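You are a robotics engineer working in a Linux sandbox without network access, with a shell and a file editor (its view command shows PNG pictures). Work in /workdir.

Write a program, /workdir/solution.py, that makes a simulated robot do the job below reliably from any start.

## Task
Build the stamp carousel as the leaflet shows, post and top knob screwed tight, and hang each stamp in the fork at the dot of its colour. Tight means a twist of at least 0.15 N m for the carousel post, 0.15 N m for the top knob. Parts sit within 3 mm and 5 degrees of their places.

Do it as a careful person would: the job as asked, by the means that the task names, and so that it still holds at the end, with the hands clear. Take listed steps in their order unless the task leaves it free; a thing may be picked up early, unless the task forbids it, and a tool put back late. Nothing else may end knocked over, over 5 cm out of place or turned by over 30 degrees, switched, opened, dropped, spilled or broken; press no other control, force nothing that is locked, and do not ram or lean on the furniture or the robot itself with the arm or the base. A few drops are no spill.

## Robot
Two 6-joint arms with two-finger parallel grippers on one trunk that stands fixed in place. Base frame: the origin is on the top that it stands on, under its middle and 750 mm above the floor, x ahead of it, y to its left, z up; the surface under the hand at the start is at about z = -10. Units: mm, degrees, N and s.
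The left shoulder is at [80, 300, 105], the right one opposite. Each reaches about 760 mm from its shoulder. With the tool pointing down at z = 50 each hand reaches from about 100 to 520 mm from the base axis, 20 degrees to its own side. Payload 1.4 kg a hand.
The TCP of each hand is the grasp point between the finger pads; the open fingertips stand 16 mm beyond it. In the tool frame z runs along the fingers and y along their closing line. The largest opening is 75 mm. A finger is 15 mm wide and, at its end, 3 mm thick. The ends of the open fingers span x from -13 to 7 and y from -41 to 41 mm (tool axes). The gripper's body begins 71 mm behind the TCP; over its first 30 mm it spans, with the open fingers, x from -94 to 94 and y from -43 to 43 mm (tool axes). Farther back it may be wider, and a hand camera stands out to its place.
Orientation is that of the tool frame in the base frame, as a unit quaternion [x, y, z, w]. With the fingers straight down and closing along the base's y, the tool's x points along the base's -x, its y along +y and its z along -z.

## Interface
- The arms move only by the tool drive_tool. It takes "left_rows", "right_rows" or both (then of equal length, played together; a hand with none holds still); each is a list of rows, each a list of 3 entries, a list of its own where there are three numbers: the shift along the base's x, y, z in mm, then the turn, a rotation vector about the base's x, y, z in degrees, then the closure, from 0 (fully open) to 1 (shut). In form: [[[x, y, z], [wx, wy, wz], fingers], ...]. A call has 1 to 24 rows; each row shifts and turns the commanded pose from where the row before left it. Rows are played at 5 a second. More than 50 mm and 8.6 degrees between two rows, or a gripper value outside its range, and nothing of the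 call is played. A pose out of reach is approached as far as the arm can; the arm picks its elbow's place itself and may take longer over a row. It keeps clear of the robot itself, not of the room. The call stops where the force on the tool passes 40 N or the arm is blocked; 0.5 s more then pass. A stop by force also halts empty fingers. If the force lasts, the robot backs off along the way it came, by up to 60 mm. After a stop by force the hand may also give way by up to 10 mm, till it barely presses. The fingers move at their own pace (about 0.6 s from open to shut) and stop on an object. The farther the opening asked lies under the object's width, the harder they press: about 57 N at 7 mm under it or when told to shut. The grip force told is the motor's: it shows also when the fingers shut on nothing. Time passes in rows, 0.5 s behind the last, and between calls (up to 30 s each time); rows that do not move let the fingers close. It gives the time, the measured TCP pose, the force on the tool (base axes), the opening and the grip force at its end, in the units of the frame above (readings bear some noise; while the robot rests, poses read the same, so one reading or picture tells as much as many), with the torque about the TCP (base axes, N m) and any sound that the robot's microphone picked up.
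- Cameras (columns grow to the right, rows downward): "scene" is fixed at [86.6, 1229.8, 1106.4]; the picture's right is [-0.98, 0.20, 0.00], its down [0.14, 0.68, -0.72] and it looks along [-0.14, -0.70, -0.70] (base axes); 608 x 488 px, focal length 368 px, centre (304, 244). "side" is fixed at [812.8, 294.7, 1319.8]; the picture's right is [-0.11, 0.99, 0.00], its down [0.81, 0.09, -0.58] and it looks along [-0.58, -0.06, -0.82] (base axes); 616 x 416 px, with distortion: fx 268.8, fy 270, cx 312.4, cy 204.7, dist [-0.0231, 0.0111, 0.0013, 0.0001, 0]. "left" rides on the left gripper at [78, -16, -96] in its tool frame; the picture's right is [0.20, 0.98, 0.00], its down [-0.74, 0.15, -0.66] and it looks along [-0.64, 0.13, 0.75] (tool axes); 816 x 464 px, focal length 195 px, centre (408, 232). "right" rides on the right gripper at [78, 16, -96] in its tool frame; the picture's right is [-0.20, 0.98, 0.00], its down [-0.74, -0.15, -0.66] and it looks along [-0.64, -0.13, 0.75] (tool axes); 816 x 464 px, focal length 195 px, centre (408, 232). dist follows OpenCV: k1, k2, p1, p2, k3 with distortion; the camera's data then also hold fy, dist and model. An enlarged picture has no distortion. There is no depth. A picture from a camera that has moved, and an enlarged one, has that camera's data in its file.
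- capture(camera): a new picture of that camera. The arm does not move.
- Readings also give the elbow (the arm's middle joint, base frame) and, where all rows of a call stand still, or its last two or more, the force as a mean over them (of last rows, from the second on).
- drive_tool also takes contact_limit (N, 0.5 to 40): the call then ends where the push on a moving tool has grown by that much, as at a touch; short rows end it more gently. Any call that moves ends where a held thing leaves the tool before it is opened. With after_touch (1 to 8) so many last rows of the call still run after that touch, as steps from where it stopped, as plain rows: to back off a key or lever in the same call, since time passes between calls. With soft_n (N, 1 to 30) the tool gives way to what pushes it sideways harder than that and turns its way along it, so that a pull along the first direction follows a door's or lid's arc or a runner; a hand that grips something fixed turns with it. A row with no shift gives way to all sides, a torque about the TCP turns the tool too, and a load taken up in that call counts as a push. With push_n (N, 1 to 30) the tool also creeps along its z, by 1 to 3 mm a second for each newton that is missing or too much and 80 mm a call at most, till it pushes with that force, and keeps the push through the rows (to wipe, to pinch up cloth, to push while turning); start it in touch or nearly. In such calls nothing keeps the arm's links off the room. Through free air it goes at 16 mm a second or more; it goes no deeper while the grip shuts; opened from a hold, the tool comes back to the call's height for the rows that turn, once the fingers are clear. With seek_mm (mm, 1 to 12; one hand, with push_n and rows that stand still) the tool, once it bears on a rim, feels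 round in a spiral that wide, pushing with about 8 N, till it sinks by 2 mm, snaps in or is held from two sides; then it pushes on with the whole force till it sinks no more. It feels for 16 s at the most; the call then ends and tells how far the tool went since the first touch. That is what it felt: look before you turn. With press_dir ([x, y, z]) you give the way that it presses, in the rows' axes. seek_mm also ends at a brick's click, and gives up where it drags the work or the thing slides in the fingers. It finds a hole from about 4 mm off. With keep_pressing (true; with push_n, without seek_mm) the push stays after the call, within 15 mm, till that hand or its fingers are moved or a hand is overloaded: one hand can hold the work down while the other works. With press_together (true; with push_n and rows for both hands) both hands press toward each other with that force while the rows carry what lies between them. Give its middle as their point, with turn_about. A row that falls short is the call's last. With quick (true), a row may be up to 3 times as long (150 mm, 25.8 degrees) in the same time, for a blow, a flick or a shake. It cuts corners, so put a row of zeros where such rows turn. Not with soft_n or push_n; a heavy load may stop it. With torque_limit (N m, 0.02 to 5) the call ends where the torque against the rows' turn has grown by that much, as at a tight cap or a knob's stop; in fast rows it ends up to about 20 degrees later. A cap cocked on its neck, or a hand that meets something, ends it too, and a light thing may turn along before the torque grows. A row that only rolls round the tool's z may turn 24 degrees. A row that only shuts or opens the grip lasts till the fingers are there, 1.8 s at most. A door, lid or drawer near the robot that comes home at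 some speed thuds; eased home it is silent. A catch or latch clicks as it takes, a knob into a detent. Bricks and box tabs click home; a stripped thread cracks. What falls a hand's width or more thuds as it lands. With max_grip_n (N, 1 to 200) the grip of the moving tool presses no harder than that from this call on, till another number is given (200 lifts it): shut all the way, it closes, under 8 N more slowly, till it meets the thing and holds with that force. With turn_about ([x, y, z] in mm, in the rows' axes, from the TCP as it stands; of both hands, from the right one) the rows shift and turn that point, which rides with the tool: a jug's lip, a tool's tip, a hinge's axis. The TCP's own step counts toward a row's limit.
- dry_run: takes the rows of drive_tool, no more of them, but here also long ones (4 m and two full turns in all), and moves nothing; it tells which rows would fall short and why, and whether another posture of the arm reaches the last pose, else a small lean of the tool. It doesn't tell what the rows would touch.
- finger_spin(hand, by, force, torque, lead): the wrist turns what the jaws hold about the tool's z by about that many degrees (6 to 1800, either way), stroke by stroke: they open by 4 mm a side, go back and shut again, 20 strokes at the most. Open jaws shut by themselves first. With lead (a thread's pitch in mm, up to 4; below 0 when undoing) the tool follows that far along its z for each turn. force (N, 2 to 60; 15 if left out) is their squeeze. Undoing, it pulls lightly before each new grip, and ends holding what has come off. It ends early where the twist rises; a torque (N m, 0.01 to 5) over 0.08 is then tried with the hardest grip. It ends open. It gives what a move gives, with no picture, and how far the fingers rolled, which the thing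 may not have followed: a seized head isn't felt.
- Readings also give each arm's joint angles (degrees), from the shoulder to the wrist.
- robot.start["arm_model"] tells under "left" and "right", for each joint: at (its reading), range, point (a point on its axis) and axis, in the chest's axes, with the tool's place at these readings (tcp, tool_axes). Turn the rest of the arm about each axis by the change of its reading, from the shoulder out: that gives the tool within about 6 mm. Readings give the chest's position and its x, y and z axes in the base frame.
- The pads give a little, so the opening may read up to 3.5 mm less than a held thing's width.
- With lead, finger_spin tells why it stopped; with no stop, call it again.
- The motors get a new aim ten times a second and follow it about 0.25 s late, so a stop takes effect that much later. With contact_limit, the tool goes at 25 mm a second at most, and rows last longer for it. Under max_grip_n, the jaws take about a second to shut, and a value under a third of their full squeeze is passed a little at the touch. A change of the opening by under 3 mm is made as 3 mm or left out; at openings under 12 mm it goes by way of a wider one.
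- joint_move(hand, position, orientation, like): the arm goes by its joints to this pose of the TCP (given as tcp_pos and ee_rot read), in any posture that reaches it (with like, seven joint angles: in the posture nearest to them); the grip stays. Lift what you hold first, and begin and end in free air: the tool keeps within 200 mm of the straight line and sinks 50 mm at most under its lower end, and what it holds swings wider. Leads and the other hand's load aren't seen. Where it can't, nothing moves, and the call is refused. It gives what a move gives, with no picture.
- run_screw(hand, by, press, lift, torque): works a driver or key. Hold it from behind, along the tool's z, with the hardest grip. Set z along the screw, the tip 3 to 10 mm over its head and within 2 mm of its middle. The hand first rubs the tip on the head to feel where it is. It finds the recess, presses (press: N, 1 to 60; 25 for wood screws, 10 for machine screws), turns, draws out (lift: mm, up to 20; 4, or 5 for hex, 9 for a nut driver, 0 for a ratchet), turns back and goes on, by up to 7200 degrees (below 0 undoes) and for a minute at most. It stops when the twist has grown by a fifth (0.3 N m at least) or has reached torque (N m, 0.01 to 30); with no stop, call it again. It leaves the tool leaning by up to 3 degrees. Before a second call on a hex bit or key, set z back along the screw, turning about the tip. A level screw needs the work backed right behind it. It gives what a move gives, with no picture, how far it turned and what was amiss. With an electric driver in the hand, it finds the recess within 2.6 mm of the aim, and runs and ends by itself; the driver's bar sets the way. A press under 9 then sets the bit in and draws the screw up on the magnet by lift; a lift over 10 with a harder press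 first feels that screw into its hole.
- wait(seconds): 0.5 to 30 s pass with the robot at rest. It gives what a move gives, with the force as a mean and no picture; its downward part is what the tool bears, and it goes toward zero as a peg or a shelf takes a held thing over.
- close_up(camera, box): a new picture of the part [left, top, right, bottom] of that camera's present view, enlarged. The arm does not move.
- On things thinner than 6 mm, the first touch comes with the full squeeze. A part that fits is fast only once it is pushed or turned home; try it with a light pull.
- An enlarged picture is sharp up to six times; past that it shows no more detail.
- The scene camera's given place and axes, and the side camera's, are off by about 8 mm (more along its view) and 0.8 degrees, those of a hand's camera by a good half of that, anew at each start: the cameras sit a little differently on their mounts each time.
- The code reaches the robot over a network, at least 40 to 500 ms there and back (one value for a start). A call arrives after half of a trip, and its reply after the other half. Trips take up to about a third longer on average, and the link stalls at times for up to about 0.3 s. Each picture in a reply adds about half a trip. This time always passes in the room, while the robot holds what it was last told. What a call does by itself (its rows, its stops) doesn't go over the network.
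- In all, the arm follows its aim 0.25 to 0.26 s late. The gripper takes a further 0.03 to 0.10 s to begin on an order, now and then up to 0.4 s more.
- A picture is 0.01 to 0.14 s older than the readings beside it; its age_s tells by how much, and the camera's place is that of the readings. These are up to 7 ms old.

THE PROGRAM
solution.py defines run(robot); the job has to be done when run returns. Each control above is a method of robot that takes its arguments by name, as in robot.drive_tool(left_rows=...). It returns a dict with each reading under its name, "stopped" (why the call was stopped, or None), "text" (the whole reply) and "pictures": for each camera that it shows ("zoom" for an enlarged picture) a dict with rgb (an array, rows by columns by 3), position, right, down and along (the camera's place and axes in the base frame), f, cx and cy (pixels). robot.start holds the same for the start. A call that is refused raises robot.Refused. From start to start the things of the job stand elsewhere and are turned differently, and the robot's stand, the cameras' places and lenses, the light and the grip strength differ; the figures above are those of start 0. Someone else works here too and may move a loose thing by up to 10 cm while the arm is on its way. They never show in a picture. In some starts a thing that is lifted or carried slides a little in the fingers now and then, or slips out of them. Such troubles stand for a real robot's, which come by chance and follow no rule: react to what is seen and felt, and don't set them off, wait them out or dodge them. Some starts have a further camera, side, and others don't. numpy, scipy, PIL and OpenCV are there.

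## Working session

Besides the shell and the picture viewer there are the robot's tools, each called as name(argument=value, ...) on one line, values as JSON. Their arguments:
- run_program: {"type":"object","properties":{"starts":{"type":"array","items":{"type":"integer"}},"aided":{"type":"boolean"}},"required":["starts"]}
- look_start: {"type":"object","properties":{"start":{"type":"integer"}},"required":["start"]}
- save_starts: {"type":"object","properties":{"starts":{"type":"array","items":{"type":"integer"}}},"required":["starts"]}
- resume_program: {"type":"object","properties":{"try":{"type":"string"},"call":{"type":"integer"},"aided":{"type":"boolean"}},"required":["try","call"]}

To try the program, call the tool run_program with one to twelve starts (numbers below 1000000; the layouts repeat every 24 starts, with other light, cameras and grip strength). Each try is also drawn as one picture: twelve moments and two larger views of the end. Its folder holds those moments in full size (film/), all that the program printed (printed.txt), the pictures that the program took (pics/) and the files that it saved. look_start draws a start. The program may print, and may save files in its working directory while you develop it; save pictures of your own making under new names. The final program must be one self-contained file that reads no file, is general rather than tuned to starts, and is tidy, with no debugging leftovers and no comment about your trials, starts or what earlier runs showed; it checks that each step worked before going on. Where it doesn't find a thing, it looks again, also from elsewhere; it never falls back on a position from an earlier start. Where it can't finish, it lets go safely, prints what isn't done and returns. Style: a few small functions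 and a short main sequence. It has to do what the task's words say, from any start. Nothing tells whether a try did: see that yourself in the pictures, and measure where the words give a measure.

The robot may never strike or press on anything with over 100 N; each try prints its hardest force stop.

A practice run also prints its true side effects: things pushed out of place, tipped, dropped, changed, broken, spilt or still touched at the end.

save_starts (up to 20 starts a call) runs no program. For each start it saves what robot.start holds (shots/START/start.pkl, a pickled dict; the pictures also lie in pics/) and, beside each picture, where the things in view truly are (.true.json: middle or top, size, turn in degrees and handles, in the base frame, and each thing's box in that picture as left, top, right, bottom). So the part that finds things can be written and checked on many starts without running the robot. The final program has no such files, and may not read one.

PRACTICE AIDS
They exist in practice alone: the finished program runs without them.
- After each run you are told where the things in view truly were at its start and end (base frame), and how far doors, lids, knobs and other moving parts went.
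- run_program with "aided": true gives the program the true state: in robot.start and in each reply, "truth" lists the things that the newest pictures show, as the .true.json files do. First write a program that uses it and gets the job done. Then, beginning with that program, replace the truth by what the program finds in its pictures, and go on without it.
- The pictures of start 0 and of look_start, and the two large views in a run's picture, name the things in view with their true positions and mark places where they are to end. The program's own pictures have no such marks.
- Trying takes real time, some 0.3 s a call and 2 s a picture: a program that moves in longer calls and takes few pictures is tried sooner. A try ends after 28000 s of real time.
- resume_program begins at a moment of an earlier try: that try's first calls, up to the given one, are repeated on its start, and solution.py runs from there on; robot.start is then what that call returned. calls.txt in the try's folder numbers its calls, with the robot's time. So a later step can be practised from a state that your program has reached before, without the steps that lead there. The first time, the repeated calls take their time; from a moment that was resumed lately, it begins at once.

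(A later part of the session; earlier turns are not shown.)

```bash
cd /workdir && ls runs | tail -15 && wc -l src/*.py
```

```text
028_start9
029_start6
030_start1
031_start0
031_start11
031_start14
031_start15
031_start17
031_start2
031_start20
031_start21
031_start22
031_start3
031_start6
031_start9
  125 src/10_geom.py
   56 src/15_kin.py
  158 src/20_arm.py
  205 src/25_parts.py
  194 src/30_view.py
  106 src/35_calib.py
  229 src/40_plan.py
   82 src/50_survey.py
  127 src/55_find.py
  217 src/60_skills.py
  149 src/70_build.py
  141 src/80_main.py
 1789 total
```

```bash
cd /workdir && cat src/60_skills.py src/70_build.py src/80_main.py
```

```text
# ---------------------------------------------------------------- handling

CARRYING_GRIP = 40


def close_view(arm, part):
    return View(arm, part.middle, max(2 * part.radius, part.height) + 28)


def spins(part, angles):
    return turned(EZ, [0] if type(part) is Part else angles)


def refit(cell, arm, part):
    """Looks closely at a resting part and corrects its pose."""
    view, others, ghost = close_view(arm, part), cell.bodies(part), copy.copy(part)
    stages = [([part.T], 8), (part.T @ spins(part, np.arange(-18, 19, 6)), 16)]
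    if track(ghost, view, stages, (5, 5, 2, 3, 3, 8), others) < .38:
        raise Trouble(f"the {part.name} is not where it was")
    part.T = ghost.T
    if lean(part.T) < 4:
        part.T = aligned(part.T)
        fit(part, [view], (3, 3, 1, .3, .3, 4), others, 1)


def refit_stack(cell, arm):
    """Corrects the pose of what is built so far. The wheel may have spun, or tipped toward its stamps."""
    stand, wheel = Group(cell.stack(Part)), cell.wheel
    if wheel.mounted:
        group, view = Group(cell.stack(Wheel, Stamp)), View(arm, wheel.middle, 200)
        tilt, others = 3 if isinstance(cell.handled, Stamp) else .25, cell.loose() + cell.stack(Part)
        tips = nudged(aligned(wheel.T), np.c_[np.zeros((9, 3)), np.r_[[0 * EZ], tilt * heading(45 * np.arange(8))]])
        stages = [([wheel.T], 3), (np.vstack(tips[:, None] @ spins(wheel, [-3, 0, 3])), 4),
                  (wheel.T @ spins(wheel, np.arange(-15, 16, 3)), 10)]
    else:
        group, view = stand, View(arm, cell.stack(Part)[:2][-1].middle, 140)
        tilt, others, stages = .25, cell.loose(), [([stand.T], 8), ([stand.T], 16)]
    before = group.T
    if track(group, view, stages, (4, 4, 2, tilt, tilt, 3 if wheel.mounted else .01), others) < .35:
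        group.T = before
        raise Trouble("the carousel is not where it was")
    if wheel.mounted:
        stand.T = pose(wheel.T[:3, 3] - before[:3, 3]) @ stand.T


def measure_load(cell, arm):
    """Looks at how the held part sits in the fingers, where it may have slid, swung or spun."""
    part, view = arm.load, close_view(arm, arm.load)
    swings = view.tool @ turned(EY, np.arange(-16, 17, 4), 10 * EZ) @ pose(-10 * EZ) @ part.in_hand
    spun = spins(part, np.arange(-12, 13, 4))
    stages = [(poses, 8) for poses in ([part.T], part.T @ spun, np.vstack(swings[:, None] @ spun))]
    pads = view.tool @ turned(EX, 90)
    share = track(part, view, stages, (2, 2, .5, 2, 6, 5), cell.stack(Wheel, Stamp), pads, (-1, 0, 1))
    if share < .3 or not arm.pinches(part):
        raise Trouble(f"the {part.name} has slipped")
    part.in_hand = inv(view.tool) @ part.T


def reach_for(cell, arm, part, hold):
    """Brings the open fingers round a part."""
    cell.handled, arm.opening = part, part.width + 16
    travel(cell, arm, arm.solve(part.T @ backed(hold, part)))
    if part.mounted:
        refit_stack(cell, arm)
    else:
        refit(cell, arm, part)
    arm.settle(part.T @ backed(hold, part), 2.5)
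    arm.line(part.T @ hold @ pose(-3 * EZ))
    arm.settle(part.T @ hold, 2.2)


def pinch(arm, part, force):
    arm.grip(0, force)
    if not arm.pinches(part):
        raise Trouble(f"missed the {part.name}")


def clasp(cell, arm, part, hold):
    reach_for(cell, arm, part, hold)
    offset = apply(inv(part.T @ hold), arm.tool[:3, 3])
    pinch(arm, part, CARRYING_GRIP)
    arm.load, part.in_hand, part.mounted = part, inv(hold @ pose(offset * (1, 0, 1))), False


def pick(cell, arm, part, hold):
    clasp(cell, arm, part, hold)
    arm.line(lifting(arm.tool)[-1])
    measure_load(cell, arm)


def hover(arm, T, tolerance=2):
    """Brings the held part to a nearby pose."""
    arm.settle(T @ inv(arm.load.in_hand), tolerance)


def touch_down(arm, goal):
    """Eases the tool down toward a pose till it bears on something. Gives the height that is left."""
    before, left = np.inf, arm.tool[2, 3] - goal[2, 3]
    while -4 < left < before - 3:
        arm.rock(lifted(goal, left - 7))
        before, left = left, arm.tool[2, 3] - goal[2, 3]
    return left


def lower(arm, T, surely=2.7):
    """Lowers the held part, hopping round in a spiral while it may be caught. Tells whether it rests at the pose."""
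    goal = T @ inv(arm.load.in_hand)
    left = touch_down(arm, goal)
    for hop in range(1, 8):
        if left < surely:
            break
        aside = pose(.8 * hop ** .5 * heading(137.5 * hop)) @ goal
        arm.rock(lifted(aside, left + 2))
        left = touch_down(arm, aside)
    return -4 < left < 2.7


def release(arm, part):
    arm.load = None
    arm.grip(part.width + 12)
    arm.haven = part.T @ backed(inv(part.T) @ arm.tool, part)
    arm.line(arm.haven)


def put_down(cell, arm, T):
    part = arm.load
    travel(cell, arm, arm.solve(lifting(T)[-1] @ inv(part.in_hand)))
    with suppress(Trouble):
        measure_load(cell, arm)
    hover(arm, lifted(T, 7), 3)
    lower(arm, T)
    part.T = T
    release(arm, part)
    refit(cell, arm, part)


def aside_options(cell, part, leaving):
    """Poses on free spots, standing or lying, with the costs of taking a part there and on to the grasps of leaving."""
    taking, lying = grasp_costs(cell, part, lifting(part.T)), lean(part.T) > 60
    spots = free_spots(cell, part, max(part.radius, lying * part.height / 2))
    for rank, spot in enumerate(islice(spots, 12 if taking.min() < np.inf else 0)):
        upright = grasp_costs(cell, part, lifting(spot))
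        onward = pairings(upright, upright if leaving is None else leaving).min((1, 2, 3), keepdims=True).clip(max=99)
        onward = onward[-np.arange(len(TURNS))] if isinstance(part, Stamp) and leaving is not None else onward.min()
        yield pairings(taking, upright) + onward + rank / 2, spot
        if lying and rank < 4:
            for T in laid(part, part.T if lean(part.T) < 130 else turned(EX, 90), spot @ turned(EZ, TURNS[::3])):
                there = grasp_costs(cell, part, lifting(T))
                rest = min((pairings(there, upright) + onward).min(), 200) + rank / 2
                yield pairings(taking, there)[:1 if isinstance(part, Stamp) else None] + rest, T


def drag_options(cell, shape, lump):
    """Short ways from the ends and the middle of a shape toward the open, with the costs of dragging it along them."""
    ground = apply(shape.T, shape.outline)[:, 2].min()
    for start in apply(shape.T, np.outer((.2, .5, .85), shape.height * EZ)):
        for step in 25 * heading(TURNS[::2]) + EZ:
            way = pose((*start[:2], ground) + np.outer(range(4), step))
            room = open_room(cell, way[:, :3, 3], lump)
            stretch = min(abs(norm(way[-1, :3, 3] - arm.mount[:3, 3]) - 350) for arm in cell.arms if arm.ready)
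            if room.min() >= min(room[0], shape.height / 2):
                yield grasp_costs(cell, lump, way, shape)[None] + stretch / 8 - min(room[-1], 90), way


def drag_out(cell, part):
    """Straddles a part that cannot be grasped as it rests, and drags it a little way by whatever hold that gives."""
    shape = copy.copy(part)
    part.lose()
    for radius in (14, 22, 31):
        lump = Part(part.name, [(radius, 0), (radius, 20)], pinch=9)
        with suppress(NoWay):
            way, arm, tilt, turn = cheapest(cell, *drag_options(cell, shape, lump))
            hold, arm.opening = grasp(lump, tilt, turn), lump.width + 12
            travel(cell, arm, arm.solve(way[0] @ backed(hold, lump)))
            arm.settle(way[0] @ hold, 2.5)
            arm.grip(0, 15)
            arm.line(way[-1] @ hold)
            lump.T, part.lost_at = way[-1], way[-1, :3, 3]
            return release(arm, lump)


def set_aside(cell, part, leaving=None):
    """Stands a part on a free spot, fit for the grasps of leaving; or at least lays it there more handily."""
    try:
        T, arm, tilt, turn = cheapest(cell, *aside_options(cell, part, leaving))
    except NoWay:
        if part is not cell.wheel:
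            drag_out(cell, part)
        raise
    pick(cell, arm, part, grasp(part, tilt, turn))
    put_down(cell, arm, T)


def clear_round(cell, point, radius, *staying):
    for part in cell.loose():
        if part not in staying and norm((part.middle - point)[:2]) < radius + part.radius:
            set_aside(cell, part)


def fetch(cell, part, way):
    """Carries a part to the far end of its way, changing grasp or arm if it must. Gives the arm and the spin."""
    for relays in range(4):
        leaving = grasp_costs(cell, part, way)
        if np.isinf(leaving.min()):
            break
        costs = pairings(grasp_costs(cell, part, lifting(part.T)), leaving)
        if isinstance(part, Stamp):
            costs[1:] = np.inf
        if costs.min() < 24 + 20 * relays:
            spin, arm, tilt, turn = cheapest(cell, (costs, np.eye(4)))
            pick(cell, arm, part, grasp(part, tilt, turn))
            travel(cell, arm, arm.solve(way[-1] @ spin @ inv(part.in_hand)))
            return arm, spin
        set_aside(cell, part, leaving)
    raise Trouble(f"no way to bring the {part.name} to its place")


# ---------------------------------------------------------------- assembly

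SEATS = {"post": 16, "collar": 68, "wheel": 79, "spacer": 98, "knob": 108}
THREADS = {"post": 4, "knob": 5}
TIGHT, FIRM = .22, .31
TIGHTENING_TURN = 36
FORK, FORK_APPROACH = 67.8, 112


def stack_on(cell, part):
    """Lowers a part over the stud or the post."""
    foot, seat = cell.foot, SEATS[part.name] + THREADS.get(part.name, 0)
    tip = max(apply(below.T, below.height * EZ)[2] for below in cell.stack(Part)) - foot.T[2, 3]
    if isinstance(part, Wheel):
        clear_round(cell, foot.middle, part.radius + 10, part)
    arm, spin = fetch(cell, part, foot.T @ lifted(np.eye(4), [seat, tip + 22]))
    for above in (18, 6, 6, 6):
        measure_load(cell, arm)
        hover(arm, foot.T @ lifted(spin, tip + above))
        if not isinstance(part, Wheel):
            refit_stack(cell, arm)
        if above < 10 and lower(arm, foot.T @ lifted(spin, seat), min(2.7, tip - seat - 3.2)):
            break
    else:
        raise Trouble(f"the {part.name} does not go down")
    part.T, part.mounted = foot.T @ lifted(spin, seat), True
    release(arm, part)
    return arm


def arc(part, hold, start, end):
    """The tool's poses while it turns a part clockwise from one angle to another."""
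    angles = np.linspace(start, end, 25)[1:]
    return part.T @ lifted(turned(EZ, -angles), -angles / 150) @ hold


def tighten(arm, part, hold, start, rubbing):
    """Turns on in small steps, pressing down so that the foot stays put. Gives the twist and the angle reached."""
    twists = []
    pinch(arm, part, 200)
    for end in start + np.arange(4, TIGHTENING_TURN + 1, 4):
        arm.through(arc(part, hold, end - 4, end), press=10)
        twists.append(arm.twist - rubbing)
        if not .07 < twists[-1] < FIRM:
            break
    arm.follow(arm.q[None], .25)
    return max(twists), end


def screw(cell, part):
    """Spins a part down with a light grip, which slips at the seat, then tightens it with a firm one."""
    proud = np.clip(part.T[2, 3] - seat(cell, part)[2, 3], 0, THREADS[part.name])
    costs = grasp_costs(cell, part, [lifted(part.T, -proud), part.T])
    room = clockwise_room(costs < max(14, costs.min() + 8)).clip(max=195)
    costs = np.where(room >= 75, costs / 4 - room / 15, np.inf)
    sweep, (_, arm, tilt, turn) = room.flat[costs.argmin()], cheapest(cell, (costs[None], part.T))
    hold, rubbing = grasp(part, tilt, turn), []
    reach_for(cell, arm, part, hold)
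    for _ in range(0, 360 * (THREADS[part.name] + 4), sweep - TIGHTENING_TURN):
        end = sweep - TIGHTENING_TURN * (proud - sweep / 360 < .5)
        pinch(arm, part, max(8, 200 / part.width))
        arm.through(arc(part, hold, 0, end), 1)
        rubbing.append(arm.twist)
        if end < sweep:
            twist, end = tighten(arm, part, hold, end, np.clip(np.median(rubbing), .08, .17))
            if twist >= TIGHT:
                part.T = seat(cell, part)
                release(arm, part)
                return arm
        arm.grip(part.width + 14)
        sunk = min(proud, end / 360)
        part.T, proud = lifted(part.T, -sunk), proud - sunk
        arm.through(arc(part, hold, end, 0), 2, quick=True)
        arm.rock(part.T @ hold)
    raise Trouble(f"the {part.name} does not tighten")


def fork(cell, stamp, out=FORK, above=0):
    """A stamp's pose at the fork of its colour, label outward."""
    facing = cell.wheel.T @ turned(EZ, 45 * list(COLOURS).index(stamp.colour))
    return facing @ turned(EZ, 90, (out, 0, Wheel.PLATE - Stamp.CHIN + above))


def steer(cell, arm, out, above, tolerance):
    """Brings the held stamp, by eye, to a place before its fork or in it, where the wheel hides most of it."""
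    stamp, chin = arm.load, pose(Stamp.CHIN * EZ)
    for _ in range(3):
        hover(arm, fork(cell, stamp, out, above))
        refit_stack(cell, arm)
        if out > cell.wheel.radius:
            measure_load(cell, arm)
        miss = twist_between(stamp.T @ chin, fork(cell, stamp, out, above) @ chin)
        if norm(miss * (1, 1, .4, .2, .2, .6)) < tolerance:
            break


def hang(cell, stamp):
    """Slides a stamp into its fork, or on to the fork's end if it hangs there already."""
    way = [fork(cell, stamp), fork(cell, stamp, FORK_APPROACH, 10)]
    clear_round(cell, way[1][:3, 3], stamp.radius + 8, stamp)
    if stamp.mounted:
        _, arm, tilt, turn = cheapest(cell, (grasp_costs(cell, stamp, way)[None], stamp.T))
        clasp(cell, arm, stamp, grasp(stamp, tilt, turn))
        arm.haven = way[1] @ inv(stamp.in_hand)
    else:
        arm, _ = fetch(cell, stamp, way)
        steer(cell, arm, 102, 10, 2.5)
    steer(cell, arm, FORK + 2, 8, 4)
    steer(cell, arm, FORK, .5, 1.5)
    stamp.T, stamp.mounted = fork(cell, stamp), True
    release(arm, stamp)
    return arm


def seat(cell, part):
    return fork(cell, part) if isinstance(part, Stamp) else cell.foot.T @ pose(SEATS[part.name] * EZ)


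def check_seat(cell, arm, part):
    """Looks whether a part is at its place on the carousel. Tells whether it sits well there."""
    place, shown = seat(cell, part), copy.copy(getattr(part, "head", part))
    others = [body for body in cell.stack(Part, Stamp) if body is not part]
    poses = [place, fork(cell, part, FORK + 12)] if isinstance(part, Stamp) else [place]
    view = View(arm, apply(place, shown.core.mean(0)), np.ptp(shown.core) + 40)
    share = track(shown, view, [(poses, 6)], (3, 3, .3, .3, .3, .1), others)
    good = norm((shown.T - place)[:3, 3]) < 2.2
    if share + search(shown, [view], [shown.T], 0, 1, others) < 1.05:
        part.lose()
    else:
        part.T, part.mounted = place if good else shown.T, True
    return part.mounted and good


def install(cell, part):
    """Puts a part in its place, screws it tight if it has a thread, and checks how it sits."""
    arm = None
    if isinstance(part, Stamp):
        arm = None if part.done else hang(cell, part)
    elif not part.mounted:
        arm = stack_on(cell, part)
    if part.name in THREADS:
        arm = screw(cell, part)
    if arm:
        refit_stack(cell, arm)
        if part is not cell.wheel and not check_seat(cell, arm, part):
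            raise Trouble(f"the {part.name} does not sit right")
    part.done = True


# ---------------------------------------------------------------- recovery

def leave_load(cell, arm):
    """Puts the held part down on a free spot, leaning as it is."""
    part = arm.load
    for spot in islice(free_spots(cell, part, max(part.radius, part.height / 2 * (lean(part.T) > 45))), 20):
        poses = laid(part, aligned(part.T) if lean(part.T) < 45 else part.T, spot @ turned(EZ, TURNS))
        q = arm.solve(np.array(lifting(poses)) @ inv(part.in_hand))
        room = np.minimum(arm.slack(q), clearance(cell, arm, q, part.width + 12, cell.bodies(part))).min(0)
        if room.max() > 3:
            return put_down(cell, arm, poses[np.where(room > 3, norm(q[0] - arm.q), np.inf).argmin()])
    raise Trouble(f"no place to leave the {part.name}")


def free_hand(cell, arm):
    """Draws a hand back into the open, and puts down what it still holds."""
    if arm.load:
        arm.grip(0, CARRYING_GRIP)
        arm.load = arm.load if arm.pinches(arm.load) else None
    if not arm.load and not arm.opening:
        arm.grip(max(arm.gap, cell.handled.width) + 12)
    start = arm.tool
    way_out = 15 * EZ if arm.haven is None else (arm.haven - start)[:3, 3]
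    if norm(way_out) > 4:
        arm.haven = None
        with suppress(Trouble):
            arm.line(lifted(start, max(0, way_out[2])))
            arm.line(pose(way_out) @ start)
        arm.command = None
    if arm.load:
        leave_load(cell, arm)


def respot(cell, group, spot, levels):
    """Finds the wheel or the foot again near where it was. Gives the arm that looks at it."""
    before = group.T
    places = before[:3, 3] * (1, 1, 0) + grid(*2 * [np.arange(-140, 141, 4)], levels)
    for arm in islice(viewpoints(cell, before[:3, 3]), 4):
        if spot(group, View(arm), places) > .45:
            return next(viewpoints(cell, group.T[:3, 3]), arm)
        group.T = before
    raise Trouble(f"cannot find the {group.first.name}")


def relocate(cell):
    """Finds the wheel and the carousel again."""
    wheel, stand = cell.wheel, Group(cell.stack(Part))
    arm = respot(cell, Group([wheel] + cell.stack(Stamp)), spot_wheel, (BOARD / 2, SEATS["wheel"]))
    wheel.mounted = wheel.T[2, 3] > BOARD
    if wheel.mounted:
        stand.T = pose(wheel.T[:3, 3] * (1, 1, 0))
    else:
        refit(cell, arm, wheel)
        arm = respot(cell, stand, spot_foot, [0])
    refit_stack(cell, arm)


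def inspect(cell, parts):
    """Looks from several sides whether parts are at their places on the carousel."""
    for arm in islice(viewpoints(cell, cell.stack(Part)[-1].middle), 3):
        refit_stack(cell, arm)
        for part in list(parts):
            good = check_seat(cell, arm, part)
            part.done = good and isinstance(part, Stamp)
            if good:
                parts.remove(part)
        if not parts:
            break


def recover(cell, part):
    """Frees the hands, and finds out anew where the carousel and the parts in doubt are."""
    try:
        for arm in cell.arms:
            free_hand(cell, arm)
    finally:
        for doubtful in {part, cell.handled} - {None, cell.wheel, *(arm.load for arm in cell.arms)}:
            if not doubtful.mounted:
                doubtful.lose()
    relocate(cell)
    inspect(cell, {part, *cell.stack(Stamp)} - {cell.wheel})
    search_desk(cell)
    if part.T is None:
        raise Trouble(f"cannot find the {part.name}")


# ---------------------------------------------------------------- the job

HANGING_ORDER = ["yellow", "green", "blue", "red", "black", "orange", "white", "purple"]
TRIES = 7


def undone(cell):
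    names = [*SEATS, *(colour + " stamp" for colour in HANGING_ORDER)]
    return [cell.parts[name] for name in names if not cell.parts[name].done]


def attempt(robot, cell, part):
    """Tries once to install a part. After the last one, it checks that all stamps still hang."""
    try:
        if cell.upset or part.T is None:
            recover(cell, part)
        cell.upset = False
        install(cell, part)
        if not undone(cell):
            inspect(cell, cell.stack(Stamp))
    except (Trouble, robot.Refused) as trouble:
        print(f"Setback with the {part.name}: {trouble}")
        cell.upset, part.done = True, False
        for arm in cell.arms:
            arm.shunned.append(arm.q)


def build(robot, cell):
    """Installs the parts in their order; a stamp that cannot be hung is passed over."""
    tries = Counter()
    while pending := [part for part in undone(cell) if tries[part] < TRIES or part.name in SEATS]:
        if tries[pending[0]] == TRIES:
            break
        tries[pending[0]] += 1
        attempt(robot, cell, pending[0])


def stand_clear(robot, cell):
    for arm in 2 * cell.arms:
        with suppress(Trouble, robot.Refused):
            free_hand(cell, arm)
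            if abs(arm.q - arm.berth).max() > 8:
                travel(cell, arm, arm.berth)


def run(robot):
    cell = Cell(robot)
    try:
        survey(cell)
        build(robot, cell)
    except (Trouble, robot.Refused) as trouble:
        print(f"Cannot begin: {trouble}")
    stand_clear(robot, cell)
    left = ", ".join(part.name for part in undone(cell))
    print(f"Not done: {left}" if left else "The carousel is built and all stamps hang.")
```

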